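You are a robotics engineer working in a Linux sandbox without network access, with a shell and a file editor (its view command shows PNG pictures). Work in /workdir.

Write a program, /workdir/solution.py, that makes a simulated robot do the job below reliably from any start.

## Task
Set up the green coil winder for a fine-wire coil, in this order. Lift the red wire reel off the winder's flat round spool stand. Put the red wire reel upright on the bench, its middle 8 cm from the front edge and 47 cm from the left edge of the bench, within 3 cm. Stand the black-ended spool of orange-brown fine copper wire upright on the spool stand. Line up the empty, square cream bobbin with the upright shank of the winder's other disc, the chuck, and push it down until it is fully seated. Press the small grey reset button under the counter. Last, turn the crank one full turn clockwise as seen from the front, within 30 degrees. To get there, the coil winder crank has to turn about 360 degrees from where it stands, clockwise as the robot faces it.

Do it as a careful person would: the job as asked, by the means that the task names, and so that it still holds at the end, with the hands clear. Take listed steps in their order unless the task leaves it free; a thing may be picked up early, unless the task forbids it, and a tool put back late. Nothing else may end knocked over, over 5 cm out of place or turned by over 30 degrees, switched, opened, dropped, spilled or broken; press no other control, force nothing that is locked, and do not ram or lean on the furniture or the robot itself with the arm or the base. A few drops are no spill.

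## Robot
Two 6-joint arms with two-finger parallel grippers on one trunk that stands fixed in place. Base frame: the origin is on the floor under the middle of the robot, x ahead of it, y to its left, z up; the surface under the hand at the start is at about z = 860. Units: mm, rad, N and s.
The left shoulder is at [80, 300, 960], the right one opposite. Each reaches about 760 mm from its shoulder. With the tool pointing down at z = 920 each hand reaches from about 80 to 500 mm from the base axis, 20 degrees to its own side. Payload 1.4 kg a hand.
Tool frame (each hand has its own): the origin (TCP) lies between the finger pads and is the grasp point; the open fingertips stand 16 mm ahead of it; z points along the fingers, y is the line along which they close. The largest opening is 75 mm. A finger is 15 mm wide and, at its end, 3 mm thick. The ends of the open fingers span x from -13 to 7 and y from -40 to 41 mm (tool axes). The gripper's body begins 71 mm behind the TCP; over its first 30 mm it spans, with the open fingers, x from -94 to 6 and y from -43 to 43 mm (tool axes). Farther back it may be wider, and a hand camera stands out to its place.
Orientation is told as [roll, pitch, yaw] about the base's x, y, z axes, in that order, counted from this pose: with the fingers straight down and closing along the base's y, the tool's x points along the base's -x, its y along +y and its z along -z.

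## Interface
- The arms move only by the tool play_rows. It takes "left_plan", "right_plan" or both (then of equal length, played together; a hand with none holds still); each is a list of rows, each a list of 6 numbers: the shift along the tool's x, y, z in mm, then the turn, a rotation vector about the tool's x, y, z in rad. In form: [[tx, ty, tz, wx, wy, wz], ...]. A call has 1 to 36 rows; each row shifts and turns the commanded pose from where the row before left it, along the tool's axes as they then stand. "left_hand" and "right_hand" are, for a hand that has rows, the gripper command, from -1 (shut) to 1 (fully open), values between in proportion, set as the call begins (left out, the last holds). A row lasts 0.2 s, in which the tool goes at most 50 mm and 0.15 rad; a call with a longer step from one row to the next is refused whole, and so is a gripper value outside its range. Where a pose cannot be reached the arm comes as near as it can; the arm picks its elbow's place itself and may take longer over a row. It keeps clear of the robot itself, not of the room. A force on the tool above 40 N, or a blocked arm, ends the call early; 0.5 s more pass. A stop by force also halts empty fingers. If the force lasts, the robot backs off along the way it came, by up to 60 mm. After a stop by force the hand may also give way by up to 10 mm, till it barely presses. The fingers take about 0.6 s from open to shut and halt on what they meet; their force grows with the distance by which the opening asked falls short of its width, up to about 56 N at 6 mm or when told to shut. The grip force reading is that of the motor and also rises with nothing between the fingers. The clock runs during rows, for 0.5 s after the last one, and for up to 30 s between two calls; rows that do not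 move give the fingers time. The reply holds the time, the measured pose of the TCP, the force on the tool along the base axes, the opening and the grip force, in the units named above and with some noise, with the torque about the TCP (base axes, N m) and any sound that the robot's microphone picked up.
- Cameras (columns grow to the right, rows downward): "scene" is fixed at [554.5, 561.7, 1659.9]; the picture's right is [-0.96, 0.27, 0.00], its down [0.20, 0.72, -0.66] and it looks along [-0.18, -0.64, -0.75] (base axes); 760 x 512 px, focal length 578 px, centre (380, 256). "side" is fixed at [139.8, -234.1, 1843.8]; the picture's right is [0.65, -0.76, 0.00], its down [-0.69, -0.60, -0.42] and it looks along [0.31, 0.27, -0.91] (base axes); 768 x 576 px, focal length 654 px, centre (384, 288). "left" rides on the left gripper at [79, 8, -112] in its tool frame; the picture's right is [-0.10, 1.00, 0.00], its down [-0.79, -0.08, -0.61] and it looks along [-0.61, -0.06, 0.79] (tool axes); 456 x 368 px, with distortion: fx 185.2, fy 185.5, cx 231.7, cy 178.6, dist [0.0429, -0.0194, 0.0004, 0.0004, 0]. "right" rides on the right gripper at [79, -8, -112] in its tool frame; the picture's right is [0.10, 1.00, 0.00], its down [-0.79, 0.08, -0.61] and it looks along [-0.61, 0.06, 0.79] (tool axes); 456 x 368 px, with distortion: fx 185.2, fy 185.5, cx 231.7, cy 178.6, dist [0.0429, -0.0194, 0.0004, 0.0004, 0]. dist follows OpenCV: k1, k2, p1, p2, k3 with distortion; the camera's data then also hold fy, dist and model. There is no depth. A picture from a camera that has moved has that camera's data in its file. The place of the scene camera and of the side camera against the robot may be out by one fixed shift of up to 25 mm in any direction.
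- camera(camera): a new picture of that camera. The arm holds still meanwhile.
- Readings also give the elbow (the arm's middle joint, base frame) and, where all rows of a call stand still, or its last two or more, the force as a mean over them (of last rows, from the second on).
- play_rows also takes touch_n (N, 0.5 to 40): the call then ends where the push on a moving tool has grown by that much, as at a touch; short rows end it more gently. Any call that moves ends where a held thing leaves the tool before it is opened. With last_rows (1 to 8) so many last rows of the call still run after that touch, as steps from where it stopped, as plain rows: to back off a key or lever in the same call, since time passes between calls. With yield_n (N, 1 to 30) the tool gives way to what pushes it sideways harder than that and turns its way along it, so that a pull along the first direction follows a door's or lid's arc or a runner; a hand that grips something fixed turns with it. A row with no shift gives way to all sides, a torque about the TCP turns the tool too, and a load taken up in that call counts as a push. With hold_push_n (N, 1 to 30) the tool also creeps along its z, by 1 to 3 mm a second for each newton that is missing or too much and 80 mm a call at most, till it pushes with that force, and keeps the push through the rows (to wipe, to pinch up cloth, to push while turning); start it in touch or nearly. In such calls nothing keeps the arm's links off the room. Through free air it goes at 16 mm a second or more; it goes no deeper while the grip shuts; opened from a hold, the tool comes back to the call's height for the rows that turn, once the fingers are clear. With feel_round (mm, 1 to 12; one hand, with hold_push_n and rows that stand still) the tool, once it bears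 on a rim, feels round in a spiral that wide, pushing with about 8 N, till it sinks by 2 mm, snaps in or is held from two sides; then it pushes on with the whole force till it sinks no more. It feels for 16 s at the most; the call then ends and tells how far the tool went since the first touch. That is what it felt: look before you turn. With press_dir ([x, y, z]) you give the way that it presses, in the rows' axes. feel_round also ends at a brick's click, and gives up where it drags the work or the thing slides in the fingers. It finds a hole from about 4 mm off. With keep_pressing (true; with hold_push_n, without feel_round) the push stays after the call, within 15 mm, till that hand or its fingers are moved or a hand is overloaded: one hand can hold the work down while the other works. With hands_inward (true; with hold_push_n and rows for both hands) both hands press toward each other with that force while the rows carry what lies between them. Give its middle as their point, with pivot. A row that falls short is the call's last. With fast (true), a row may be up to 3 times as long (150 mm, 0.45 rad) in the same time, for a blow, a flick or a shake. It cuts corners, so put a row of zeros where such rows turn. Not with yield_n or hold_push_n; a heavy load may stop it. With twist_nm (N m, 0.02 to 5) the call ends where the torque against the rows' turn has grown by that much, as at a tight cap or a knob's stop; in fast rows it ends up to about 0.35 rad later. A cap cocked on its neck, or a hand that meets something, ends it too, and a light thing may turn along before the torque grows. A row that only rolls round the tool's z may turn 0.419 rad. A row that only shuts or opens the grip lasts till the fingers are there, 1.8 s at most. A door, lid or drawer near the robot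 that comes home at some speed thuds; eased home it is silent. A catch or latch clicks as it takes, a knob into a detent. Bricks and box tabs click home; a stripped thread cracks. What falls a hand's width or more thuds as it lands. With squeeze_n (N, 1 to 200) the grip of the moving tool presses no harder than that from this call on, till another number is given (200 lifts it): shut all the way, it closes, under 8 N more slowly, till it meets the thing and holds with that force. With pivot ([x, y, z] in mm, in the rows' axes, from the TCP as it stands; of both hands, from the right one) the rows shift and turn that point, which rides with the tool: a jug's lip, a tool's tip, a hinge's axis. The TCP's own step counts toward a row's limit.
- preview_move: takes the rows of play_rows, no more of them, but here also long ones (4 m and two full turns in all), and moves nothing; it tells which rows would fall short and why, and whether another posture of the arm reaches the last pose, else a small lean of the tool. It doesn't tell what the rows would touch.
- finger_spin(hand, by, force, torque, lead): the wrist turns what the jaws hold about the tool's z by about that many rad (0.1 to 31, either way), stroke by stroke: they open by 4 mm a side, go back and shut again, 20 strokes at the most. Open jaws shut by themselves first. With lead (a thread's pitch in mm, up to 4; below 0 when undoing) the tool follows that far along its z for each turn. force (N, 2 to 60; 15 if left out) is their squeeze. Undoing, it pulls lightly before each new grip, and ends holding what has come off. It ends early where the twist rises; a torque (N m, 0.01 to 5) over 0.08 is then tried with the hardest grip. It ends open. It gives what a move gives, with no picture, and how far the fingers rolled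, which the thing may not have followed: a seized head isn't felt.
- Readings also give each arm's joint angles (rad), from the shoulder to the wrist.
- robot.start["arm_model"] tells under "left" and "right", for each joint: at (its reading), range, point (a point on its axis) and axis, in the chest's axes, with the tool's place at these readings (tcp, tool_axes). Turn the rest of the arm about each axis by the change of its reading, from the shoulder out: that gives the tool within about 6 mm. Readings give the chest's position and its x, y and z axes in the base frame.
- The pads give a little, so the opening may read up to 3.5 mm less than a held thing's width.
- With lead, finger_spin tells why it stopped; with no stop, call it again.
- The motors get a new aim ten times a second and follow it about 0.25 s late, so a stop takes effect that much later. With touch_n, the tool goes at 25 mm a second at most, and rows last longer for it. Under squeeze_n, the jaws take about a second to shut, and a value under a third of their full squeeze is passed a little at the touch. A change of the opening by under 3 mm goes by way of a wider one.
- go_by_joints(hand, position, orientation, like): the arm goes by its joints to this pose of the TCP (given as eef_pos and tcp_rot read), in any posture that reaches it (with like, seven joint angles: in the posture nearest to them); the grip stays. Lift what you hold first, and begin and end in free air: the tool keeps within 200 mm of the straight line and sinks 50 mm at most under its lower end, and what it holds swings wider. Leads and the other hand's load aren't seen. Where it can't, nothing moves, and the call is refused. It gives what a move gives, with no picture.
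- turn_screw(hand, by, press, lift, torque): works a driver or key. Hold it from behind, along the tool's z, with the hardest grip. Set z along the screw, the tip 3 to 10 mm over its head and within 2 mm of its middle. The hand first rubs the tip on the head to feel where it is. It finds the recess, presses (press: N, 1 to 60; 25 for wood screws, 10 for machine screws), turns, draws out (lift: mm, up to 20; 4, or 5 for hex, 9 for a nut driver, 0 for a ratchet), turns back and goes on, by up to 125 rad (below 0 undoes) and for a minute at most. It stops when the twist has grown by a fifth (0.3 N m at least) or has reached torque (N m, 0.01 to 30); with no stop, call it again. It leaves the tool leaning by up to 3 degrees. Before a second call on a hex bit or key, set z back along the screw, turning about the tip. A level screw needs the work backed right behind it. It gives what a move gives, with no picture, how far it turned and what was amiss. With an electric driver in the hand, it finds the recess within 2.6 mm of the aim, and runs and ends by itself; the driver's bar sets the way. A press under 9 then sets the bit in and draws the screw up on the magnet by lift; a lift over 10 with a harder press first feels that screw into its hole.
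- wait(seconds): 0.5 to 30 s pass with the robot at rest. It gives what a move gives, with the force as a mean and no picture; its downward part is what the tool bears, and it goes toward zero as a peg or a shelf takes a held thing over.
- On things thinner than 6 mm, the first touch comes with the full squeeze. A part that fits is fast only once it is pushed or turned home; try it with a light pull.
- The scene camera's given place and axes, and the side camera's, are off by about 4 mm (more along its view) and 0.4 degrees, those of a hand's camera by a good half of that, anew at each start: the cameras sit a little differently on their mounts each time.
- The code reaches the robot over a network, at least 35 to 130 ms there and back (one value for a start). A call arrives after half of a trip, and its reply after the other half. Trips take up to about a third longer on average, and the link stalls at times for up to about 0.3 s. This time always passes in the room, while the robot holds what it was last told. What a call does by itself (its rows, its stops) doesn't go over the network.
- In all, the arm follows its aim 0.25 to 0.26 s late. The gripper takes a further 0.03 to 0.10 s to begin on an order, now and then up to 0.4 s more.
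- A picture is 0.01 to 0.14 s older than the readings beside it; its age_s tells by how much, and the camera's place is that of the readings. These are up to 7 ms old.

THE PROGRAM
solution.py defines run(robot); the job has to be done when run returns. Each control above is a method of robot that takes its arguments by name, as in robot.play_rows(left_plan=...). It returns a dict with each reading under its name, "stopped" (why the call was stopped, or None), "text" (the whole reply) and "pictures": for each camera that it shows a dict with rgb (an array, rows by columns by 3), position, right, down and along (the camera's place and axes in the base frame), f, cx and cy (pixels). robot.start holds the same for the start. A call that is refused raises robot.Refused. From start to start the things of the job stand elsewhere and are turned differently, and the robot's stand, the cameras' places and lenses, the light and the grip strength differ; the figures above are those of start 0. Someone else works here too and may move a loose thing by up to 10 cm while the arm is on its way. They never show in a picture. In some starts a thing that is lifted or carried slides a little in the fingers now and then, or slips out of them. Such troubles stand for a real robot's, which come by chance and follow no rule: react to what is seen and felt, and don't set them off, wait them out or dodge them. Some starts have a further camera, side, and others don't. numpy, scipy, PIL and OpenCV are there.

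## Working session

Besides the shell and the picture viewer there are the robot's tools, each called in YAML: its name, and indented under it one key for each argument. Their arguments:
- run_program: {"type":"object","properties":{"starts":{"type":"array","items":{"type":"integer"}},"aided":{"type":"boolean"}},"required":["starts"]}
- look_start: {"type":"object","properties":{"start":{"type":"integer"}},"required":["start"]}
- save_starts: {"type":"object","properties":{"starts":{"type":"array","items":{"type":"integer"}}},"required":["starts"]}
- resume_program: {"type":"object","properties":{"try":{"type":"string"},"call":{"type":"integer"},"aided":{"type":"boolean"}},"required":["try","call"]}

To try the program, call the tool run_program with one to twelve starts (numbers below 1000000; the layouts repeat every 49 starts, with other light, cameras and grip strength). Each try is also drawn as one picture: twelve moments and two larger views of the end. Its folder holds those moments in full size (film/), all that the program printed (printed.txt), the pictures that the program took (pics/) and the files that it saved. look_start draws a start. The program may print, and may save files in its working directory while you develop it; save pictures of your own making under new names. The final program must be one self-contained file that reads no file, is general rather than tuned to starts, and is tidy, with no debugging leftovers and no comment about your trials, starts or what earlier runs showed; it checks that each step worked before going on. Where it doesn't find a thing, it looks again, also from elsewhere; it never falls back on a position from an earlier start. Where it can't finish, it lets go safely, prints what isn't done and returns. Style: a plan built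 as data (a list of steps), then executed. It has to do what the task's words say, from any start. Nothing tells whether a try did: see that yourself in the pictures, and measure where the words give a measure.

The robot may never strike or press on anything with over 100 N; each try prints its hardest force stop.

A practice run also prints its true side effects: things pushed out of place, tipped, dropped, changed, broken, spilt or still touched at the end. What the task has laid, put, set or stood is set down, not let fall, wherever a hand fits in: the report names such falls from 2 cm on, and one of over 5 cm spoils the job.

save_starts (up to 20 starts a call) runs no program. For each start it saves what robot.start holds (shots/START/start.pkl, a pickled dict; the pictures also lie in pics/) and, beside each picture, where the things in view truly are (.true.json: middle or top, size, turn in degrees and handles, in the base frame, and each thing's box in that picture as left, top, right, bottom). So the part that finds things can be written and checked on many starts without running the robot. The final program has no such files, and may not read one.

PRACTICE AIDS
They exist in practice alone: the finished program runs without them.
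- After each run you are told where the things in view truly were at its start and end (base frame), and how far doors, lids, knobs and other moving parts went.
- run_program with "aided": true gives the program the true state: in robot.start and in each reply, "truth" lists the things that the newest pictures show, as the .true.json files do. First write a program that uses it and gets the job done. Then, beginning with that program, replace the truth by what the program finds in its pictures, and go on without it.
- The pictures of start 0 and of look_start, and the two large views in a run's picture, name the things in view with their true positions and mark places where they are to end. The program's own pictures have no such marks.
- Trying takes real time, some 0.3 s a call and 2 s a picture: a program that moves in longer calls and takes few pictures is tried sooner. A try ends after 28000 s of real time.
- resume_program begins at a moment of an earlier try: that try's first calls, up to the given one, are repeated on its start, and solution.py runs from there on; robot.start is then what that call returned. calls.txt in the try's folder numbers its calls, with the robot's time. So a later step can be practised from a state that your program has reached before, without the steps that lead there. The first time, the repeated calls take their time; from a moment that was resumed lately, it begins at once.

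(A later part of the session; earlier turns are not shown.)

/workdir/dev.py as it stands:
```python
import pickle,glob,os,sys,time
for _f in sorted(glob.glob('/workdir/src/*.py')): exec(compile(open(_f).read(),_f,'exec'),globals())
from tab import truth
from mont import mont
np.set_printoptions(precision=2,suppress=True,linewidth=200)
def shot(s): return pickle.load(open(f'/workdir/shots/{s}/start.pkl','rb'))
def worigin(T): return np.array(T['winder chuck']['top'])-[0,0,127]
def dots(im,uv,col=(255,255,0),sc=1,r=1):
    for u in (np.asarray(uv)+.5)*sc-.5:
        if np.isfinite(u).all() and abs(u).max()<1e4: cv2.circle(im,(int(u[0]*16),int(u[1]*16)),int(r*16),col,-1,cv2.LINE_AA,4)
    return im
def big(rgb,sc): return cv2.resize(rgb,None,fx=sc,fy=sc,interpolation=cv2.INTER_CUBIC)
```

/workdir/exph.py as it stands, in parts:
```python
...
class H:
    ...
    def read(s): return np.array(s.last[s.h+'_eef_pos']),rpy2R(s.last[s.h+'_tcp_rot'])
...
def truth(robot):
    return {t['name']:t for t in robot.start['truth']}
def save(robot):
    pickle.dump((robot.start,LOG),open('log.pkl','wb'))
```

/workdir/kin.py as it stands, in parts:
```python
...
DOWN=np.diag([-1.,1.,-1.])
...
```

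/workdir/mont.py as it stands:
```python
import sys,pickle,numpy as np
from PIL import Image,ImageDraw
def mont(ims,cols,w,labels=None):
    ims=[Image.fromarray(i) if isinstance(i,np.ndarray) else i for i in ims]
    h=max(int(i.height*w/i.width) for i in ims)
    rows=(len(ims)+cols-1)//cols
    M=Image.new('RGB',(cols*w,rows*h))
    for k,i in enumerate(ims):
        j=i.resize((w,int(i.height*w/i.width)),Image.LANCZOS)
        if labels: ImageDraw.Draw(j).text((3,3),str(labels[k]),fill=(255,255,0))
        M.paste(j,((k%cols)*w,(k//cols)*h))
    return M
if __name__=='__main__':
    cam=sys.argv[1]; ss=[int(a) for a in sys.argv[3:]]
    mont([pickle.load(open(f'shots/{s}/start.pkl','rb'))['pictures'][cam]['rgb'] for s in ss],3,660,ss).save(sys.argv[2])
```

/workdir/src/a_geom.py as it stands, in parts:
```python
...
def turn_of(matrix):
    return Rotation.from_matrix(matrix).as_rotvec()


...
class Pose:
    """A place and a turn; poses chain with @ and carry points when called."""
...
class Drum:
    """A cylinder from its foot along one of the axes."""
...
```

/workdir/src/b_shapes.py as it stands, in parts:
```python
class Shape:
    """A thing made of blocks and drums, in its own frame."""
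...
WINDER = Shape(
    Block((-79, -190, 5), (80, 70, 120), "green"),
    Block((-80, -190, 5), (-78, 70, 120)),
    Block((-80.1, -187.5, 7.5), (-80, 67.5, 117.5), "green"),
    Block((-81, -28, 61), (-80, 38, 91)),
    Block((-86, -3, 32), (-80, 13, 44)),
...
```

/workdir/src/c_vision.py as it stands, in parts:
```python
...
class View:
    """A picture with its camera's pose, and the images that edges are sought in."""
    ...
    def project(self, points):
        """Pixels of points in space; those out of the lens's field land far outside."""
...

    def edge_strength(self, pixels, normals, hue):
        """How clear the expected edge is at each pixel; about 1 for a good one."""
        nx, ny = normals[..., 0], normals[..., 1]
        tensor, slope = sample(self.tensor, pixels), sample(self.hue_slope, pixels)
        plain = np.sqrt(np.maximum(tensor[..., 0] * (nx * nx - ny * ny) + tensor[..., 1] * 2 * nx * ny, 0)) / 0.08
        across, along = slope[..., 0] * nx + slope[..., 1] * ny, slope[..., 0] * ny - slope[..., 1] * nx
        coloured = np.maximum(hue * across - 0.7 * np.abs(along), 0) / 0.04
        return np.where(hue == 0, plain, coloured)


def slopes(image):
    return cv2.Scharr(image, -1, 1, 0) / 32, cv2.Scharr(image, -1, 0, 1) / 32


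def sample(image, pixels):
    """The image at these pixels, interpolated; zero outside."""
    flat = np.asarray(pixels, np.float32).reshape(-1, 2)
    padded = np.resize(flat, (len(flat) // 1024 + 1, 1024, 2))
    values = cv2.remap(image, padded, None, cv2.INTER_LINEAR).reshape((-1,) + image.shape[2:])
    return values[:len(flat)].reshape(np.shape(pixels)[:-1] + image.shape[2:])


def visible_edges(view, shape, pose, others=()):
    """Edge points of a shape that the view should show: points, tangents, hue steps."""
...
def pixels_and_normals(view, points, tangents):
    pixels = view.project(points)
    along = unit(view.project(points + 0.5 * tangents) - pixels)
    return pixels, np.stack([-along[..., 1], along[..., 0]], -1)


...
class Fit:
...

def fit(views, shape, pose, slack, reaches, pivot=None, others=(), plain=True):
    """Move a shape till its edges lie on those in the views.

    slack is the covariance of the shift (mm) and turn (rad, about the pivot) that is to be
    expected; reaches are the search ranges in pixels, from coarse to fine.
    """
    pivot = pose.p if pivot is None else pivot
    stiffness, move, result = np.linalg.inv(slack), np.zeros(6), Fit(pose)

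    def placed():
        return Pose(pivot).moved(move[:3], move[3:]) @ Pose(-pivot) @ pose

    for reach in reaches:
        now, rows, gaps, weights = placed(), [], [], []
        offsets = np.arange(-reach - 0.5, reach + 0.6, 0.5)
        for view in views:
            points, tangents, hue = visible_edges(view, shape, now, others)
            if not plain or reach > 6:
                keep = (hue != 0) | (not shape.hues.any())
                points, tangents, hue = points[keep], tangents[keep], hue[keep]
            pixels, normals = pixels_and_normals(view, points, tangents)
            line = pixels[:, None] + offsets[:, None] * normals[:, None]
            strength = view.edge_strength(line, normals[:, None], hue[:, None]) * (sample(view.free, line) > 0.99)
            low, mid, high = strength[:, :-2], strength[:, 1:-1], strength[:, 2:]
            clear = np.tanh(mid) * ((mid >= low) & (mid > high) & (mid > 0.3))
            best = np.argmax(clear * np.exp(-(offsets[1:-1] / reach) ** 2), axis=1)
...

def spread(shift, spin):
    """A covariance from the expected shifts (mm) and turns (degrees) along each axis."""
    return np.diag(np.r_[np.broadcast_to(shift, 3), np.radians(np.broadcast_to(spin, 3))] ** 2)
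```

run_program:
  starts: [0,1,5,19]
  aided: true

```text
start 0: the program ran to its end; ended at 163 s after 162 calls; force stops 0; side effects: none; picture: runs/005_start0/film.png
truly, at the start (base frame, mm): insulated wire reel middle [579.0, -107.0, 1001.0], turned 52.0 degrees; fine copper wire spool middle [438.0, 88.0, 885.0], turned 95.0 degrees; winder spool stand top [610.0, -105.0, 984.0], turned -90.0 degrees; coil bobbin middle [586.0, 211.0, 882.0], turned -95.0 degrees; winder chuck top [590.0, 30.0, 987.0], turned -90.0 degrees; coil winder reset button middle [507.0, 35.0, 898.0], slid to -0.0 (shut 0.0, open 3.0); coil winder crank middle [475.0, -90.0, 899.0], turned to -0.0 degrees (shut 0.0, open 360.0); new field coil middle [532.0, -420.0, 876.0], turned -90.0 degrees; winding bench left drawer middle [584.0, -250.0, 743.0], slid to 0.0 (shut 0.0, open 386.0); varnish tin middle [692.0, -420.0, 890.0], turned -90.0 degrees; varnish brush middle [632.0, -530.0, 867.0], turned -170.0 degrees; coil winder spindle middle [590.0, 30.0, 986.0], turned to 0.0 degrees (shut 0.0, open 360.0)
truly, at the end (base frame, mm): insulated wire reel middle [579.0, -107.0, 1001.0], turned 52.0 degrees; fine copper wire spool middle [438.0, 88.0, 885.0], turned 95.0 degrees; winder spool stand top [610.0, -105.0, 984.0], turned -90.0 degrees; coil bobbin middle [586.0, 211.0, 882.0], turned -95.0 degrees; winder chuck top [590.0, 30.0, 987.0], turned -90.0 degrees; coil winder reset button middle [507.0, 35.0, 898.0], slid to -0.0 (shut 0.0, open 3.0); coil winder crank middle [475.0, -90.0, 899.0], turned to -0.0 degrees (shut 0.0, open 360.0); new field coil middle [532.0, -420.0, 876.0], turned -90.0 degrees; coil winder spindle middle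 [590.0, 30.0, 986.0], turned to 0.0 degrees (shut 0.0, open 360.0); winding bench left drawer middle [584.0, -250.0, 743.0], slid to 0.0 (shut 0.0, open 386.0); varnish tin middle [692.0, -420.0, 890.0], turned -90.0 degrees; varnish brush middle [632.0, -530.0, 867.0], turned -170.0 degrees
truly, parts that move: coil winder reset button slides from 0 (shut) to 3 (open) mm: -0 at the start, -0 to -0 on the way, -0 at the end; coil winder crank turns from 0 (shut) to 360 (open) degrees: -0 at the start, -0 to -0 on the way, -0 at the end; winding bench left drawer slides from 0 (shut) to 386 (open) mm: 0 at the start, 0 to 0 on the way, 0 at the end; coil winder spindle turns from 0 (shut) to 360 (open) degrees: 0 at the start, 0 to 0 on the way, 0 at the end
74.9 0.0 stop None
 right t 120.8 cmd [ 354.58  -61.56 1112.36] err [ 2.62 -0.04 -7.26] rot [-0.47  0.36 -0.55] F [3.1, 2.9, 1.8] M [-0.01, -0.05, -0.03] w 74.9 0.1 stop None
 right t 124.0 cmd [ 494.01 -192.57 1098.53] err [-0.91 -2.13  1.37] rot [-0.15 -0.12 -0.23] F [-8.8, 0.7, -5.6] M [0.02, -0.12, -0.08] w 74.9 0.0 stop None
 right t 126.9 cmd [ 365.95 -272.98 1114.22] err [ 4.65  0.88 -2.72] rot [ 0.17 -0.16  0.67] F [3.5, 0.4, 3.5] M [0.01, -0.02, -0.02] w 74.9 0.0 stop None
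 right t 129.6 cmd [ 395.99 -223.61 1072.09] err [ 0.41 -2.09 -0.39] rot [ 0.09 -0.07 -0.6 ] F [-2.4, -0.9, -0.5] M [0.01, -0.01, -0.04] w 74.9 0.2 stop None
 right t 132.1 cmd [ 489.72 -278.75 1102.41] err [-2.32 -1.15 -2.71] rot [-0.25  0.82 -0.29] F [-6.1, 2.8, -5.0] M [-0.06, 0.08, -0.08] w 74.9 0.2 stop None
 right t 135.6 cmd [ 392.5   -34.35 1052.66] err [-0.9   0.55  1.34] rot [0.41 0.03 0.19] F [-6.3, -6.3, -6.4] M [0.11, -0.01, 0.09] w 74.9 0.1 stop None
 right t 139.0 cmd [ 458.57 -184.26 1077.93] err [ 2.53 -0.74 -2.43] rot [-0.1   0.62 -0.36] F [3.1, 0.0, 0.4] M [-0.07, 0.04, -0.09] w 74.9 0.0 stop None
 right t 141.5 cmd [ 456.06 -197.78 1089.91] err [ 0.34  1.18 -2.71] rot [-0.18  0.78 -0.19] F [-0.6, 1.2, -0.6] M [-0.03, 0.07, -0.12] w 74.9 0.1 stop None
 right t 144.0 cmd [ 424.71 -141.35 1080.83] err [-0.01 -1.05 -3.73] rot [-0.02  0.63  0.46] F [5.5, 0.9, 4.0] M [0.0, 0.06, 0.11] w 74.9 0.0 stop None
 right t 146.8 cmd [ 463.47 -257.71 1078.02] err [-1.07  1.01 -0.32] rot [-0.1  -0.05 -0.15] F [-6.3, 1.2, -5.1] M [0.02, -0.13, 0.08] w 74.9 0.0 stop None
 right t 149.5 cmd [ 388.75 -173.46 1066.79] err [-1.95  0.46 -0.59] rot [ 0.2  -0.26  0.2 ] F [-2.4, -1.9, -3.1] M [0.05, -0.08, 0.07] w 74.9 0.1 stop None
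 right t 152.8 cmd [ 403.65 -144.12 1062.81] err [ 0.85 -1.78 -2.01] rot [-0.47  0.52 -0.62] F [0.5, 0.5, 2.2] M [-0.06, 0.08, -0.11] w 74.9 0.1 stop None
 right t 155.3 cmd [ 491.48 -169.12 1052.71] err [-1.78  0.42  1.49] rot [-0.19 -0.37 -0.19] F [-7.8, -0.3, -4.0] M [0.04, -0.07, -0.07] w 74.9 0.0 stop None
 right t 157.6 cmd [ 428.13 -173.68 1050.61] err [-0.53 -0.62 -2.81] rot [0.13 0.03 0.17] F [-5.5, -3.2, -4.9] M [0.08, -0.05, 0.1] w 74.9 0.1 stop None
 right t 159.5 cmd [ 446.68 -150.54 1052.02] err [-2.98 -2.16  0.68] rot [-0.35  0.27 -0.47] F [-4.5, -2.3, -2.6] M [-0.05, 0.06, 0.0] w 74.9 0.1 stop None
 right t 162.7 cmd [ 330.  -302.7 1080. ] err [2.1 3.6 2.2] rot [ 0.   -0.12  0.63] F [0.9, -0.1, 0.0] M [0.02, -0.1, 0.03] w 74.9 0.1 stop None

start 1: the program ran to its end; ended at 149 s after 162 calls; force stops 0; side effects: none; picture: runs/005_start1/film.png
truly, at the start (base frame, mm): insulated wire reel middle [602.0, -47.0, 1001.0], turned -108.0 degrees; fine copper wire spool middle [438.0, 62.0, 885.0], turned 153.0 degrees; winder spool stand top [610.0, -55.0, 984.0], turned -90.0 degrees; coil bobbin middle [652.0, 213.0, 882.0], turned 87.0 degrees; winder chuck top [590.0, 80.0, 987.0], turned -90.0 degrees; coil winder reset button middle [507.0, 85.0, 898.0], slid to -0.0 (shut 0.0, open 3.0); coil winder crank middle [475.0, -40.0, 899.0], turned to -0.0 degrees (shut 0.0, open 360.0); new field coil middle [457.0, -370.0, 876.0], turned -90.0 degrees; varnish tin middle [617.0, -370.0, 890.0], turned -90.0 degrees; varnish brush middle [557.0, -480.0, 867.0], turned -170.0 degrees; winding bench left drawer middle [584.0, -200.0, 743.0], slid to 0.0 (shut 0.0, open 386.0); coil winder spindle middle [590.0, 80.0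, 986.0], turned to 0.0 degrees (shut 0.0, open 360.0)
truly, at the end (base frame, mm): insulated wire reel middle [602.0, -47.0, 1001.0], turned -108.0 degrees; fine copper wire spool middle [438.0, 62.0, 885.0], turned 153.0 degrees; winder spool stand top [610.0, -55.0, 984.0], turned -90.0 degrees; coil bobbin middle [652.0, 213.0, 882.0], turned 87.0 degrees; winder chuck top [590.0, 80.0, 987.0], turned -90.0 degrees; coil winder reset button middle [507.0, 85.0, 898.0], slid to -0.0 (shut 0.0, open 3.0); coil winder crank middle [475.0, -40.0, 899.0], turned to -0.0 degrees (shut 0.0, open 360.0); new field coil middle [457.0, -370.0, 876.0], turned -90.0 degrees; coil winder spindle middle [590.0, 80.0, 986.0], turned to 0.0 degrees (shut 0.0, open 360.0); varnish tin middle [617.0, -370.0, 890.0], turned -90.0 degrees; varnish brush middle [557.0, -480.0, 867.0], turned -170.0 degrees; winding bench left drawer middle [584.0, -200.0, 743.0], slid to 0.0 (shut 0.0, open 386.0)
truly, parts that move: coil winder reset button slides from 0 (shut) to 3 (open) mm: -0 at the start, -0 to -0 on the way, -0 at the end; coil winder crank turns from 0 (shut) to 360 (open) degrees: -0 at the start, -0 to -0 on the way, -0 at the end; winding bench left drawer slides from 0 (shut) to 386 (open) mm: 0 at the start, 0 to 0 on the way, 0 at the end; coil winder spindle turns from 0 (shut) to 360 (open) degrees: 0 at the start, 0 to 0 on the way, 0 at the end
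 w 74.8 0.0 stop None
 right t 108.8 cmd [ 351.44 -121.17 1052.91] err [0.96 1.17 2.99] rot [-0.02 -0.56  0.29] F [1.5, 2.1, -0.1] M [0.02, -0.12, 0.02] w 74.8 0.0 stop None
 right t 111.2 cmd [ 400.91  -92.61 1069.85] err [-1.81 -1.49  1.05] rot [ 0.21  0.34 -0.53] F [-3.0, -2.3, -2.9] M [0.03, 0.03, 0.0] w 74.8 0.0 stop None
 right t 113.5 cmd [ 384.05 -121.76 1059.25] err [ 1.05  0.86 -0.05] rot [-0.27  0.01 -0.41] F [4.4, 3.9, 4.0] M [-0.03, 0.06, -0.1] w 74.8 0.1 stop None
 right t 116.3 cmd [ 408.37  -94.29 1061.22] err [-1.67 -1.41  0.68] rot [0.2  0.01 0.12] F [-3.4, -2.5, -4.4] M [0.06, -0.06, 0.07] w 74.8 0.0 stop None
 right t 118.5 cmd [ 396.3  -165.83 1065.67] err [-0.6  -0.57 -2.17] rot [-0.1   0.28 -0.47] F [-0.6, 0.5, -0.8] M [0.03, -0.02, -0.07] w 74.8 0.0 stop None
 right t 120.7 cmd [ 402.91 -228.88 1059.9 ] err [-1.51 -0.52  0.8 ] rot [ 0.   -0.32 -0.6 ] F [-3.6, 0.7, -0.6] M [-0.04, -0.02, -0.07] w 74.8 0.0 stop None
 right t 123.9 cmd [ 403.72  -26.13 1098.38] err [-1.62 -1.77  1.02] rot [ 0.44 -0.23  0.29] F [-3.2, -5.9, -6.2] M [0.01, 0.0, 0.1] w 74.8 0.0 stop None
 right t 127.0 cmd [ 439.96 -205.37 1087.38] err [-1.46 -1.03  1.52] rot [ 0.02 -0.51 -0.58] F [-6.4, 1.4, -5.4] M [0.02, -0.08, -0.11] w 74.8 0.0 stop None
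 right t 129.6 cmd [ 506.46  -88.5  1081.41] err [-2.16 -1.3   1.09] rot [ 0.15 -0.11  0.3 ] F [-7.6, -5.1, -5.7] M [0.03, -0.02, 0.06] w 74.8 0.1 stop None
 right t 132.2 cmd [ 394.59 -126.5  1093.96] err [1.51 0.3  0.74] rot [-0.12  0.26  0.16] F [4.4, 1.0, 3.4] M [0.03, -0.02, 0.08] w 74.8 0.1 stop None
 right t 134.6 cmd [ 427.89 -215.68 1060.9 ] err [-1.29 -0.52  0.8 ] rot [-0.16 -0.35 -0.36] F [-2.6, 0.5, -1.1] M [-0.02, -0.04, -0.11] w 74.8 0.0 stop None
 right t 136.8 cmd [ 415.72 -229.65 1068.81] err [ 0.78  0.05 -0.31] rot [ 0.1   0.29 -0.66] F [3.6, 0.4, 1.8] M [-0.03, 0.07, -0.09] w 74.8 0.0 stop None
 right t 139.7 cmd [ 456.7   -84.85 1075.28] err [-2.4  -2.05  0.22] rot [-0.23  0.35 -0.02] F [-5.2, -2.6, -3.0] M [-0.03, 0.05, 0.05] w 74.8 0.1 stop None
 right t 142.5 cmd [ 364.22   11.76 1101.16] err [-1.52 -1.66  2.44] rot [0.3  0.34 0.18] F [-2.8, -7.9, -5.2] M [0.08, 0.06, 0.11] w 74.8 0.1 stop None
 right t 144.8 cmd [ 420.49   -9.95 1070.46] err [ 0.61  1.25 -2.16] rot [-0.61  0.17 -0.22] F [5.8, 8.5, 5.0] M [-0.07, 0.01, -0.04] w 74.8 0.0 stop None
 right t 148.6 cmd [ 330.  -302.4 1080. ] err [-0.2  0.6 -2.7] rot [ 0.1   0.51 -0.51] F [0.5, 1.1, -4.4] M [-0.02, -0.15, -0.07] w 74.8 0.0 stop None

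start 5: the program ran to its end; ended at 162 s after 162 calls; force stops 0; side effects: none; picture: runs/005_start5/film.png
truly, at the start (base frame, mm): insulated wire reel middle [613.0, -11.0, 1001.0], turned -76.0 degrees; fine copper wire spool middle [455.0, 145.0, 885.0], turned -89.0 degrees; winder spool stand top [610.0, -5.0, 984.0], turned -90.0 degrees; coil bobbin middle [517.0, 298.0, 882.0], turned 158.0 degrees; winder chuck top [590.0, 130.0, 987.0], turned -90.0 degrees; coil winder reset button middle [507.0, 135.0, 898.0], slid to -0.0 (shut 0.0, open 3.0); coil winder crank middle [475.0, 10.0, 899.0], turned to -0.0 degrees (shut 0.0, open 360.0); new field coil middle [442.0, -320.0, 876.0], turned -90.0 degrees; varnish brush middle [542.0, -430.0, 867.0], turned -170.0 degrees; coil winder spindle middle [590.0, 130.0, 986.0], turned to 0.0 degrees (shut 0.0, open 360.0); varnish tin middle [602.0, -320.0, 890.0], turned -90.0 degrees; winding bench left drawer middle [584.0, -150.0, 743.0], slid to 0.0 (shut 0.0, open 386.0)
truly, at the end (base frame, mm): insulated wire reel middle [613.0, -11.0, 1001.0], turned -76.0 degrees; fine copper wire spool middle [455.0, 145.0, 885.0], turned -89.0 degrees; winder spool stand top [610.0, -5.0, 984.0], turned -90.0 degrees; coil bobbin middle [517.0, 298.0, 882.0], turned 158.0 degrees; winder chuck top [590.0, 130.0, 987.0], turned -90.0 degrees; coil winder reset button middle [507.0, 135.0, 898.0], slid to -0.0 (shut 0.0, open 3.0); coil winder crank middle [475.0, 10.0, 899.0], turned to -0.0 degrees (shut 0.0, open 360.0); new field coil middle [442.0, -320.0, 876.0], turned -90.0 degrees; coil winder spindle middle [590.0, 130.0, 986.0], turned to 0.0 degrees (shut 0.0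, open 360.0); varnish brush middle [542.0, -430.0, 867.0], turned -170.0 degrees; varnish tin middle [602.0, -320.0, 890.0], turned -90.0 degrees
truly, parts that move: coil winder reset button slides from 0 (shut) to 3 (open) mm: -0 at the start, -0 to -0 on the way, -0 at the end; coil winder crank turns from 0 (shut) to 360 (open) degrees: -0 at the start, -0 to -0 on the way, -0 at the end; coil winder spindle turns from 0 (shut) to 360 (open) degrees: 0 at the start, 0 to 0 on the way, 0 at the end; winding bench left drawer slides from 0 (shut) to 386 (open) mm: 0 at the start, 0 to 0 on the way, 0 at the end
74.9 0.0 stop None
 right t 120.9 cmd [ 366.07   26.34 1055.65] err [-0.77 -0.44  1.75] rot [ 0.47 -0.18  0.42] F [-5.0, -6.7, -5.7] M [0.02, -0.01, 0.09] w 74.9 0.0 stop None
 right t 123.9 cmd [ 441.46  -39.61 1106.69] err [-1.16 -0.29 -0.19] rot [ 0.21 -0.06 -0.16] F [5.4, 4.1, 5.2] M [-0.02, 0.07, -0.02] w 74.9 0.1 stop None
 right t 126.7 cmd [ 485.17  -48.21 1064.35] err [ 1.13  0.41 -3.85] rot [-0.49  0.52 -0.4 ] F [5.2, 4.9, 2.5] M [-0.04, 0.12, -0.11] w 74.9 0.1 stop None
 right t 129.5 cmd [ 355.16  -68.47 1117.39] err [ 0.14 -1.03  1.21] rot [ 0.12 -0.42  0.54] F [-4.4, -4.0, -6.3] M [0.09, -0.03, 0.08] w 74.9 0.0 stop None
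 right t 131.9 cmd [ 361.4  -146.1  1118.25] err [ 1.4  -0.1   0.25] rot [-0.05  0.06 -0.45] F [3.9, 3.3, 5.6] M [-0.01, 0.15, -0.08] w 74.9 0.0 stop None
 right t 134.5 cmd [ 379.11  -74.23 1051.54] err [-0.61 -0.67  4.56] rot [ 0.74 -0.08 -0.04] F [3.2, 0.9, 3.1] M [-0.02, 0.15, 0.05] w 74.9 0.0 stop None
 right t 137.3 cmd [ 396.58  -92.88 1057.6 ] err [-1.98  0.08  1.4 ] rot [-0.15 -0.03  0.82] F [-6.0, -3.7, -6.1] M [0.02, -0.1, 0.07] w 74.9 0.1 stop None
 right t 139.8 cmd [ 374.22 -157.25 1093.45] err [ 2.48  0.85 -1.25] rot [-0.18  0.11 -0.21] F [4.3, 2.8, 4.3] M [-0.04, 0.07, -0.14] w 74.9 0.1 stop None
 right t 142.2 cmd [ 410.4   -97.82 1112.33] err [-2.6  -1.68 -1.03] rot [-0.04  0.45  0.47] F [0.3, 0.3, 0.5] M [-0.02, 0.11, 0.08] w 74.9 0.1 stop None
 right t 144.8 cmd [ 351.86  -72.93 1103.03] err [ 0.34 -2.57  1.27] rot [-0.1  -0.49 -0.02] F [-4.7, -4.4, -6.8] M [0.01, -0.11, -0.03] w 74.9 0.2 stop None
 right t 147.5 cmd [ 423.3   -51.13 1102.62] err [-2.1   0.83  3.58] rot [ 0.39 -0.28  0.64] F [4.2, 3.9, 5.4] M [-0.07, 0.08, 0.0] w 74.9 0.1 stop None
 right t 150.3 cmd [ 407.78   70.25 1070.27] err [-2.18 -2.95  4.03] rot [0.58 0.24 0.02] F [2.4, 5.1, 3.3] M [-0.01, 0.11, -0.05] w 74.9 0.1 stop None
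 right t 152.8 cmd [ 438.88   30.05 1119.39] err [ 0.72  1.25 -6.59] rot [-0.53  0.43 -0.16] F [-0.5, -0.8, -3.0] M [0.04, -0.09, -0.09] w 74.9 0.0 stop None
 right t 155.2 cmd [ 454.34   71.   1059.17] err [-1.34 -0.8   1.33] rot [-0.44 -0.33  0.23] F [-1.4, -2.1, -1.6] M [-0.07, -0.02, -0.02] w 74.9 0.1 stop None
 right t 157.6 cmd [ 472.09    0.59 1060.89] err [ 2.21  2.81 -1.39] rot [ 0.16 -0.34 -0.12] F [6.6, 6.6, 4.3] M [0.01, -0.04, -0.06] w 74.9 0.0 stop None
 right t 161.8 cmd [ 330.  -300.5 1080. ] err [3.3 0.  0.8] rot [-0.24 -0.41 -0.68] F [-2.0, 0.4, -3.2] M [0.01, -0.09, -0.03] w 74.9 0.0 stop None

start 19: the program ran to its end; ended at 174 s after 162 calls; force stops 0; side effects: none; picture: runs/005_start19/film.png
truly, at the start (base frame, mm): insulated wire reel middle [524.0, -106.0, 1001.0], turned -28.0 degrees; fine copper wire spool middle [375.0, 177.0, 885.0], turned -23.0 degrees; winder spool stand top [560.0, -105.0, 984.0], turned -90.0 degrees; coil bobbin middle [607.0, 224.0, 882.0], turned -61.0 degrees; winder chuck top [540.0, 30.0, 987.0], turned -90.0 degrees; coil winder reset button middle [457.0, 35.0, 898.0], slid to -0.0 (shut 0.0, open 3.0); coil winder crank middle [425.0, -90.0, 899.0], turned to -0.0 degrees (shut 0.0, open 360.0); new field coil middle [440.0, -374.0, 876.0], turned -90.0 degrees; winding bench left drawer middle [534.0, -250.0, 743.0], slid to 0.0 (shut 0.0, open 386.0); varnish brush middle [540.0, -484.0, 867.0], turned -170.0 degrees; varnish tin middle [600.0, -374.0, 890.0], turned -90.0 degrees; coil winder spindle middle [540.0, 30.0, 986.0], turned to 0.0 degrees (shut 0.0, open 360.0)
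truly, at the end (base frame, mm): insulated wire reel middle [524.0, -106.0, 1001.0], turned -28.0 degrees; winding bench top [660.0, -750.0, 860.0], turned -90.0 degrees; fine copper wire spool middle [375.0, 177.0, 885.0], turned -23.0 degrees; winder spool stand top [560.0, -105.0, 984.0], turned -90.0 degrees; coil bobbin middle [607.0, 224.0, 882.0], turned -61.0 degrees; winder chuck top [540.0, 30.0, 987.0], turned -90.0 degrees; coil winder reset button middle [457.0, 35.0, 898.0], slid to -0.0 (shut 0.0, open 3.0); coil winder crank middle [425.0, -90.0, 899.0], turned to -0.0 degrees (shut 0.0, open 360.0); new field coil middle [440.0, -374.0, 876.0], turned -90.0 degrees; varnish tin middle [600.0, -374.0, 890.0], turned -90.0 degrees; varnish brush middle [540.0, -484.0, 867.0], turned -170.0 degrees; coil winder spindle middle [540.0, 30.0, 986.0], turned to 0.0 degrees (shut 0.0, open 360.0); winding bench left drawer middle [534.0, -250.0, 743.0], slid to 0.0 (shut 0.0, open 386.0)
truly, parts that move: coil winder reset button slides from 0 (shut) to 3 (open) mm: -0 at the start, -0 to -0 on the way, -0 at the end; coil winder crank turns from 0 (shut) to 360 (open) degrees: -0 at the start, -0 to -0 on the way, -0 at the end; winding bench left drawer slides from 0 (shut) to 386 (open) mm: 0 at the start, 0 to 0 on the way, 0 at the end; coil winder spindle turns from 0 (shut) to 360 (open) degrees: 0 at the start, 0 to 0 on the way, 0 at the end
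 -0.06] w 75.3 0.1 stop None
 right t 126.5 cmd [ 363.23  -98.22 1087.1 ] err [ 0.07  0.02 -0.7 ] rot [0.02 0.72 0.15] F [3.4, 0.8, 4.0] M [-0.1, 0.09, 0.08] w 75.3 0.1 stop None
 right t 129.8 cmd [ 320.44 -280.1  1116.82] err [-1.24  0.6  -1.02] rot [ 0.16 -0.03 -0.12] F [-1.8, 3.6, -5.2] M [-0.06, -0.03, -0.07] w 75.3 0.0 stop None
 right t 133.9 cmd [ 439.54   25.89 1091.61] err [0.46 0.31 3.09] rot [0.31 0.16 0.01] F [-5.2, -8.7, -7.1] M [0.07, -0.01, 0.1] w 75.3 0.1 stop None
 right t 136.7 cmd [ 377.84  -88.63 1083.76] err [ 2.36  2.93 -2.46] rot [-0.02  0.11 -0.13] F [4.1, 4.7, 2.2] M [0.03, -0.09, -0.1] w 75.3 0.1 stop None
 right t 139.5 cmd [ 369.63 -215.93 1116.59] err [ 0.67  2.03 -0.89] rot [ 0.08 -0.01 -0.47] F [5.0, 3.2, 4.9] M [-0.01, 0.01, -0.08] w 75.3 0.0 stop None
 right t 142.1 cmd [ 436.69 -288.59 1088.5 ] err [-2.49 -0.01  3.8 ] rot [-0.02  0.19 -0.29] F [2.8, 0.6, 3.3] M [-0.02, 0.11, -0.09] w 75.3 0.0 stop None
 right t 145.6 cmd [ 385.8   -84.58 1084.03] err [-1.1   0.78  1.67] rot [ 0.59 -0.2   0.6 ] F [-1.2, -2.0, -2.8] M [0.04, -0.01, 0.06] w 75.3 0.0 stop None
 right t 148.3 cmd [ 445.48 -156.2  1119.96] err [-2.58 -0.   -0.86] rot [-0.03 -0.31 -0.19] F [-8.1, -3.2, -8.0] M [0.01, -0.09, -0.02] w 75.3 0.0 stop None
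 right t 151.3 cmd [ 427.73  -19.08 1051.18] err [-1.43 -0.42  2.62] rot [0.51 0.07 0.31] F [-0.2, -0.4, 0.8] M [-0.04, 0.07, 0.06] w 75.3 0.0 stop None
 right t 154.1 cmd [ 304.58  -61.56 1112.36] err [ 1.32  1.96 -4.36] rot [-0.43  0.59 -0.34] F [1.2, -0.3, -3.8] M [0.03, -0.12, -0.01] w 75.3 0.0 stop None
 right t 156.8 cmd [ 376.52 -116.56 1058.39] err [-2.92  0.26  0.31] rot [ 0.06 -0.33 -0.14] F [-0.8, 0.4, 0.1] M [-0.04, -0.04, -0.1] w 75.3 0.0 stop None
 right t 160.2 cmd [ 418.4    50.22 1067.4 ] err [-1.6  -1.12  2.4 ] rot [0.5  0.37 0.35] F [-4.1, -10.8, -5.8] M [0.05, 0.04, 0.09] w 75.3 0.1 stop None
 right t 163.8 cmd [ 444.01 -192.57 1098.53] err [-1.61 -0.13  1.77] rot [ 0.37 -0.33 -0.4 ] F [-5.4, 0.0, -4.6] M [0.01, -0.08, -0.13] w 75.3 0.0 stop None
 right t 166.8 cmd [ 315.95 -272.98 1114.22] err [0.55 2.58 0.18] rot [ 0.17 -0.16  0.5 ] F [2.5, -1.5, 2.4] M [0.0, -0.05, 0.09] w 75.3 0.0 stop None
 right t 170.4 cmd [ 437.59  -65.8  1071.51] err [-1.99 -1.8   3.49] rot [ 0.59 -0.01  0.16] F [-7.8, -6.0, -8.2] M [0.06, -0.03, 0.07] w 75.3 0.0 stop None
 right t 174.1 cmd [ 330.  -299.5 1080. ] err [ 2.7  0.  -0.8] rot [ 0.09 -0.01 -0.34] F [-0.4, 1.7, 1.4] M [0.02, 0.02, -0.07] w 75.3 0.1 stop None
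```

```bash
cd /workdir
python3 - <<'E'
from dev import *
st,LOG=pickle.load(open('runs/005_start0/log.pkl','rb'))
def toolpose(rd,h): return Pose(rd[h+'_eef_pos'],Rotation.from_euler('xyz',rd[h+'_tcp_rot']).as_matrix()@DOWN)
for h in('left','right'):
    M=[toolpose(rd,h).inv@View(r['pictures'][h]).pose for rd,g,r in LOG if g==h]
    print(h,np.mean([m.p for m in M],0),np.std([m.p for m in M],0),np.round(np.mean([m.R for m in M],0),4).tolist())
ims=[]
for k in (5,3,0,26):
    rd,h,r=LOG[k]; v=View(r['pictures'][h]); T=toolpose(rd,h); w=rd[h+'_width']; print(w)
    im=big(r['pictures'][h]['rgb'],2); im=(255*(im/255.)**.6).astype(np.uint8)
    for s in(-1,1):
        for z in range(-70,17,10):
            dots(im,v.project(T([[7,s*w/2,z]])),(255,255,0),2,1.5)
        dots(im,v.project(T([[7,s*w/2,16],[-8,s*w/2,16],[7,s*(w/2+3),16]])),(255,0,0),2,1.5)
        for x in range(-90,7,10): dots(im,v.project(T([[x,s*w/2,-55]])),(0,255,255),2,1.5)
        for y in range(0,41,10): dots(im,v.project(T([[7,s*(w/2+y),-55]])),(0,255,0),2,1.5)
    ims.append(im[::-1,::-1][:480].copy())
mont(ims,2,912).save('v/m1.png')
E
```

```text
left [  80.09    7.37 -112.1 ] [0.2  0.24 0.2 ] [[-0.0968, -0.7869, -0.6094], [0.9953, -0.0761, -0.0598], [0.0006, -0.6123, 0.7906]]
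right [  79.82   -7.92 -111.27] [0.26 0.19 0.18] [[0.0978, -0.7875, -0.6085], [0.9952, 0.0776, 0.0594], [0.0004, -0.6114, 0.7913]]
74.8
50.9
0.1
0.1
```

View /workdir/v/m1.png

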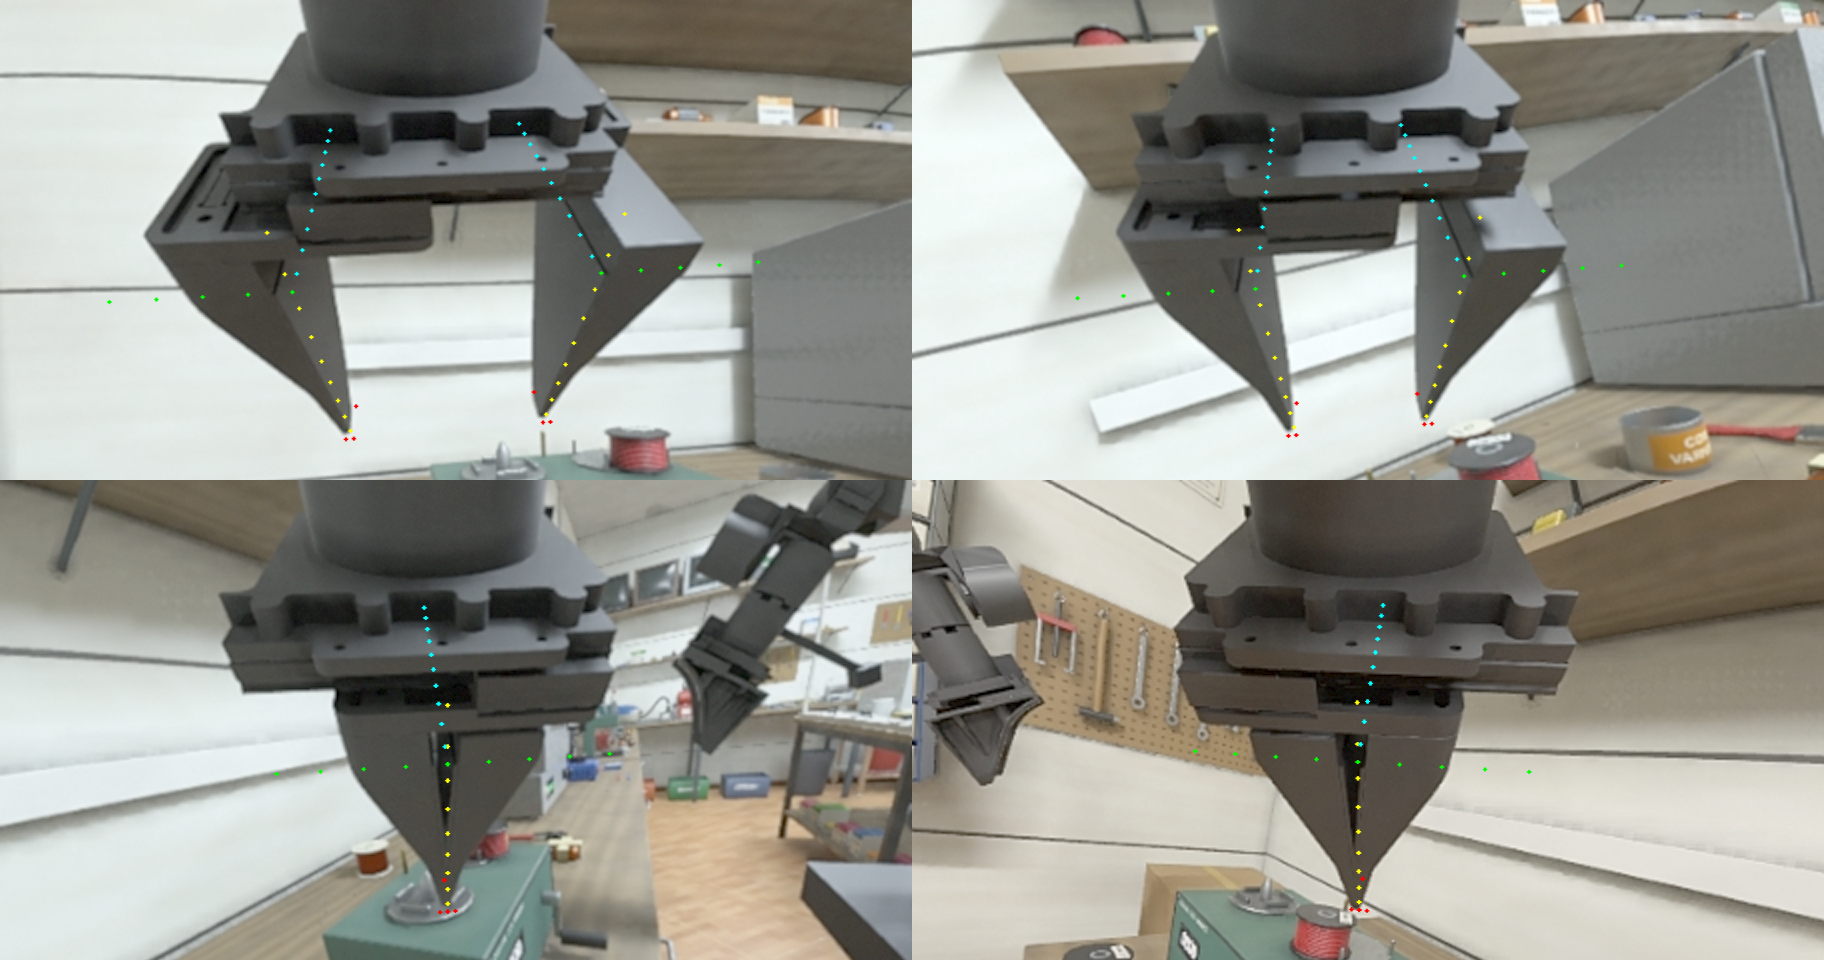

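```bash
cd /workdir; python3 - <<'E'
s=open('src/c_vision.py').read()
s=s.replace('''    def edge_strength(self''','''    def hide_gripper(self, tool, width):
        """Mark the pixels that the camera's own gripper covers."""
        body = [(x, y, z) for x in (7, -94) for y in (-64, 64) for z in (-66, -118)]
        for corners in (finger(width, -1), finger(width, 1), body):
            pixels = self.project(tool(corners))
            if corners is body:
                pixels = np.r_[pixels, pixels + [0, 400]]
            cv2.fillConvexPoly(self.free, cv2.convexHull(np.round(pixels).astype(np.int32)), 0)
        self.free = cv2.erode(self.free, np.ones((7, 7)))

    def edge_strength(self''')
s=s.replace('''def spread(shift''','''def guesses(view, shape, pose, slack, pivot=None, others=(), count=4):
    """Poses within the slack at which the shape's outline roughly lies on edges."""
    pivot = pose.p if pivot is None else pivot
    points, tangents, hue = visible_edges(view, shape, pose, others)
    keep = np.flatnonzero((hue != 0) | (not shape.hues.any()))
    if len(keep) < 8:
        return [pose]
    keep = keep[::len(keep) // 150 + 1]
    points, hue, (_, normals) = points[keep], hue[keep], pixels_and_normals(view, points[keep], tangents[keep])
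    if shape.hues.any():
        marked = np.clip(view.hue * shape.hues.sum().clip(-1, 1) / 0.15, 0, 1)
        edges, wanted = np.dstack(slopes(marked)), normals * (hue * shape.hues.sum().clip(-1, 1))[:, None]
    else:
        edges = view.tensor / (np.linalg.norm(view.tensor, axis=2, keepdims=True) + 0.004)
        wanted = np.c_[normals[:, 0] ** 2 - normals[:, 1] ** 2, 2 * normals[:, 0] * normals[:, 1]]
    edges = edges * view.free[..., None]
    dice, root = np.random.default_rng(0), np.linalg.cholesky(slack)
    draws = dice.normal(size=(1500, 6)) * 1.2
    for blur, jitter in ((6, 0.35), (4, 0.2), (2.5, 0.1), (1.5, 0.0)):
        moves = draws @ root.T
        moved = (points - pivot) @ Rotation.from_rotvec(moves[:, 3:]).as_matrix().transpose(0, 2, 1)
        met = sample(cv2.GaussianBlur(edges, (0, 0), blur), view.project(moved + pivot + moves[:, None, :3]))
        score = (met * wanted).sum(2).mean(1)
        order = np.argsort(0.004 * score.max() * (draws ** 2).sum(1) - score)
        draws = (draws[order[:50]] + jitter * dice.normal(size=(20, 50, 6))).reshape(-1, 6)
    return [Pose(pivot).moved(m[:3], m[3:]) @ Pose(-pivot) @ pose for m in moves[order[:5 * count:5]]]


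def locate(view, shape, pose, slack, pivot=None, others=()):
    """The best fit of a shape that may be far from where it is expected."""
    starts = [pose] + guesses(view, shape, pose, slack, pivot, others)
    fits = [fit([view], shape, pose, slack, (5, 3, 2), pivot, others, start) for start in starts]
    best = max(fits, key=lambda f: f.support * np.sqrt(f.count))
    return fit([view], shape, pose, slack, (2, 1.5), pivot, others, best.pose)


def spread(shift''')
s=s.replace('''pivot=None, others=(), plain=True):''','''pivot=None, others=(), start=None):''')
s=s.replace('''    stiffness, move, result = np.linalg.inv(slack), np.zeros(6), Fit(pose)
''','''    stiffness, result = np.linalg.inv(slack), Fit(pose)
    move = Pose(pivot).gap((start or pose) @ pose.inv @ Pose(pivot))
''')
s=s.replace("if not plain or reach > 6:","if reach > 3:")
open('src/c_vision.py','w').write(s)
s=open('src/b_shapes.py').read()
s+='''

def finger(width, side):
    """The corners of one finger in the tool's frame."""
    corners = np.array([(7, 0, 16), (-9, 0, 15), (7, 3, 15), (-14, 0, 0), (7, 8, -10),
                        (-42, 0, -36), (7, 22, -55), (7, 24, -70), (7, 0, -70), (-42, 0, -70)], float)
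    return (corners + [0, width / 2, 0]) * [1, side, 1]
'''
open('src/b_shapes.py','w').write(s)
E
cat >> dev.py <<'E'
def toolpose(rd,h): return Pose(rd[h+'_eef_pos'],Rotation.from_euler('xyz',rd[h+'_tcp_rot']).as_matrix()@DOWN)
E
cat > t2.py <<'E'
from dev import *
out={}
for s in (0,1,5,19):
    st,LOG=pickle.load(open(f'runs/005_start{s}/log.pkl','rb')); TT=truth(s); O=worigin(TT)
    oth=[(Shape(Drum((0,0,0),r,hh)),Pose(np.array(TT[n]['centre'])-[0,0,hh/2])) for n,r,hh in(('insulated wire reel',31,35),('fine copper wire spool',33,50))]
    prev={'left':Pose(),'right':Pose()}
    t=time.time();line=''
    for k,(rd,h,r) in enumerate(LOG):
        v=View(r['pictures'][h]); T=toolpose(rd,h); v.hide_gripper(T,rd[h+'_width'])
        f=locate(v,WINDER,Pose(O),spread(12,4),T.p,oth)
        true=Pose(O)@f.pose.inv@T
        out[s,k]=dict(h=h,rd=rd,T=T,true=true,f=f,cam=v.pose)
        e=T.inv@true
        line+=f'{f.support:.2f} '
        if s==0 and k%2==0: print(h,e.p,np.degrees(turn_of(e.R)),round(f.support,2),f.count)
    print(s,line,time.time()-t)
pickle.dump({k:dict(h=d['h'],rd=d['rd'],T=(d['T'].p,d['T'].R),true=(d['true'].p,d['true'].R),cam=(d['cam'].p,d['cam'].R),sup=d['f'].support,n=d['f'].count,info=d['f'].information) for k,d in out.items()},open('fits.pkl','wb'))
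E
python3 t2.py
```

```text
left [ 2.17  8.6  -2.17] [1.42 4.45 3.36] 0.53 353
left [ 8.13  5.44 -2.71] [-1.99  3.18  4.46] 0.48 225
left [3.43 3.84 2.03] [-0.89  3.94  4.93] 0.53 526
left [4.94 3.81 3.18] [-3.93  1.    6.13] 0.52 418
left [3.14 4.42 0.06] [-1.39  3.47  4.89] 0.57 451
left [4.37 2.   0.31] [-3.19  0.2   6.74] 0.52 398
left [ 4.19  4.52 -1.09] [-0.22  4.18  4.41] 0.54 297
left [6.53 3.31 1.32] [0.12 4.15 4.72] 0.55 377
left [5.71 3.46 4.19] [-2.18  2.99  6.05] 0.52 353
left [5.8  6.26 2.02] [-2.07  2.99  5.65] 0.44 368
left [2.93 3.01 2.46] [0.87 4.18 3.65] 0.53 304
left [ 7.2   4.3  -1.55] [-2.1   3.05  5.  ] 0.51 335
left [4.22 4.14 5.4 ] [-1.8   3.91  4.92] 0.5 336
right [-1.03 -3.88 -5.96] [ 0.23  1.79 -0.51] 0.55 385
right [-0.42 -3.73 -1.77] [ 0.17  1.62 -0.17] 0.52 422
right [-1.32 -1.45 -3.44] [ 0.76  1.1  -1.16] 0.66 492
right [-0.12 -0.38 -3.48] [ 0.94 -0.16 -1.41] 0.63 379
right [-2.48 -4.12 -5.56] [ 0.44  1.97 -0.47] 0.58 381
right [-0.49 -2.28 -3.56] [ 0.89 -0.12 -1.27] 0.68 559
right [-1.64 -2.61 -4.01] [ 0.87  1.52 -0.49] 0.62 466
right [ 1.62 -3.08 -8.04] [ 1.29  1.57 -0.38] 0.57 259
right [-0.29 -3.62 -4.17] [ 0.98 -0.16 -1.25] 0.71 372
right [-0.63 -3.35 -3.99] [ 0.01  1.87 -0.48] 0.58 443
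right [-1.64 -1.61 -6.85] [ 1.23  1.56 -0.32] 0.64 477
right [-1.29 -3.37 -4.04] [ 0.84  1.71 -0.7 ] 0.6 480
right [ 0.07 -4.21 -5.4 ] [ 0.71  1.42 -0.5 ] 0.66 349
0 0.53 0.51 0.48 0.55 0.53 0.43 0.52 0.63 0.57 0.51 0.52 0.53 0.54 0.53 0.55 0.61 0.52 0.52 0.44 0.45 0.53 0.52 0.51 0.55 0.50 0.53 0.55 0.73 0.52 0.56 0.66 0.52 0.63 0.56 0.58 0.70 0.68 0.57 0.62 0.51 0.57 0.56 0.71 0.64 0.58 0.61 0.64 0.59 0.60 0.68 0.66 0.65  18.476593255996704
1 0.52 0.56 0.64 0.61 0.53 0.66 0.59 0.66 0.65 0.49 0.56 0.57 0.55 0.55 0.45 0.59 0.46 0.51 0.51 0.58 0.61 0.65 0.65 0.48 0.56 0.55 0.57 0.40 0.55 0.47 0.59 0.47 0.52 0.54 0.65 0.38 0.62 0.40 0.53 0.44 0.45 0.44 0.47 0.58 0.52 0.57 0.44 0.46 0.43 0.58 0.48 0.53  17.10254454612732
5 0.51 0.49 0.54 0.43 0.50 0.64 0.52 0.49 0.58 0.45 0.60 0.53 0.41 0.49 0.49 0.45 0.51 0.49 0.47 0.52 0.50 0.59 0.44 0.44 0.42 0.52 0.59 0.65 0.46 0.45 0.53 0.59 0.40 0.51 0.49 0.39 0.41 0.52 0.61 0.58 0.45 0.41 0.40 0.49 0.41 0.52 0.46 0.66 0.56 0.69 0.61 0.64  16.364198923110962
19 0.58 0.50 0.45 0.60 0.58 0.45 0.53 0.54 0.66 0.59 0.51 0.55 0.56 0.52 0.57 0.61 0.58 0.65 0.59 0.65 0.58 0.54 0.46 0.46 0.47 0.53 0.50 0.51 0.61 0.56 0.63 0.57 0.72 0.50 0.65 0.56 0.54 0.64 0.49 0.62 0.74 0.57 0.54 0.69 0.60 0.68 0.60 0.61 0.70 0.61 0.50 0.64  27.90015149116516
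```

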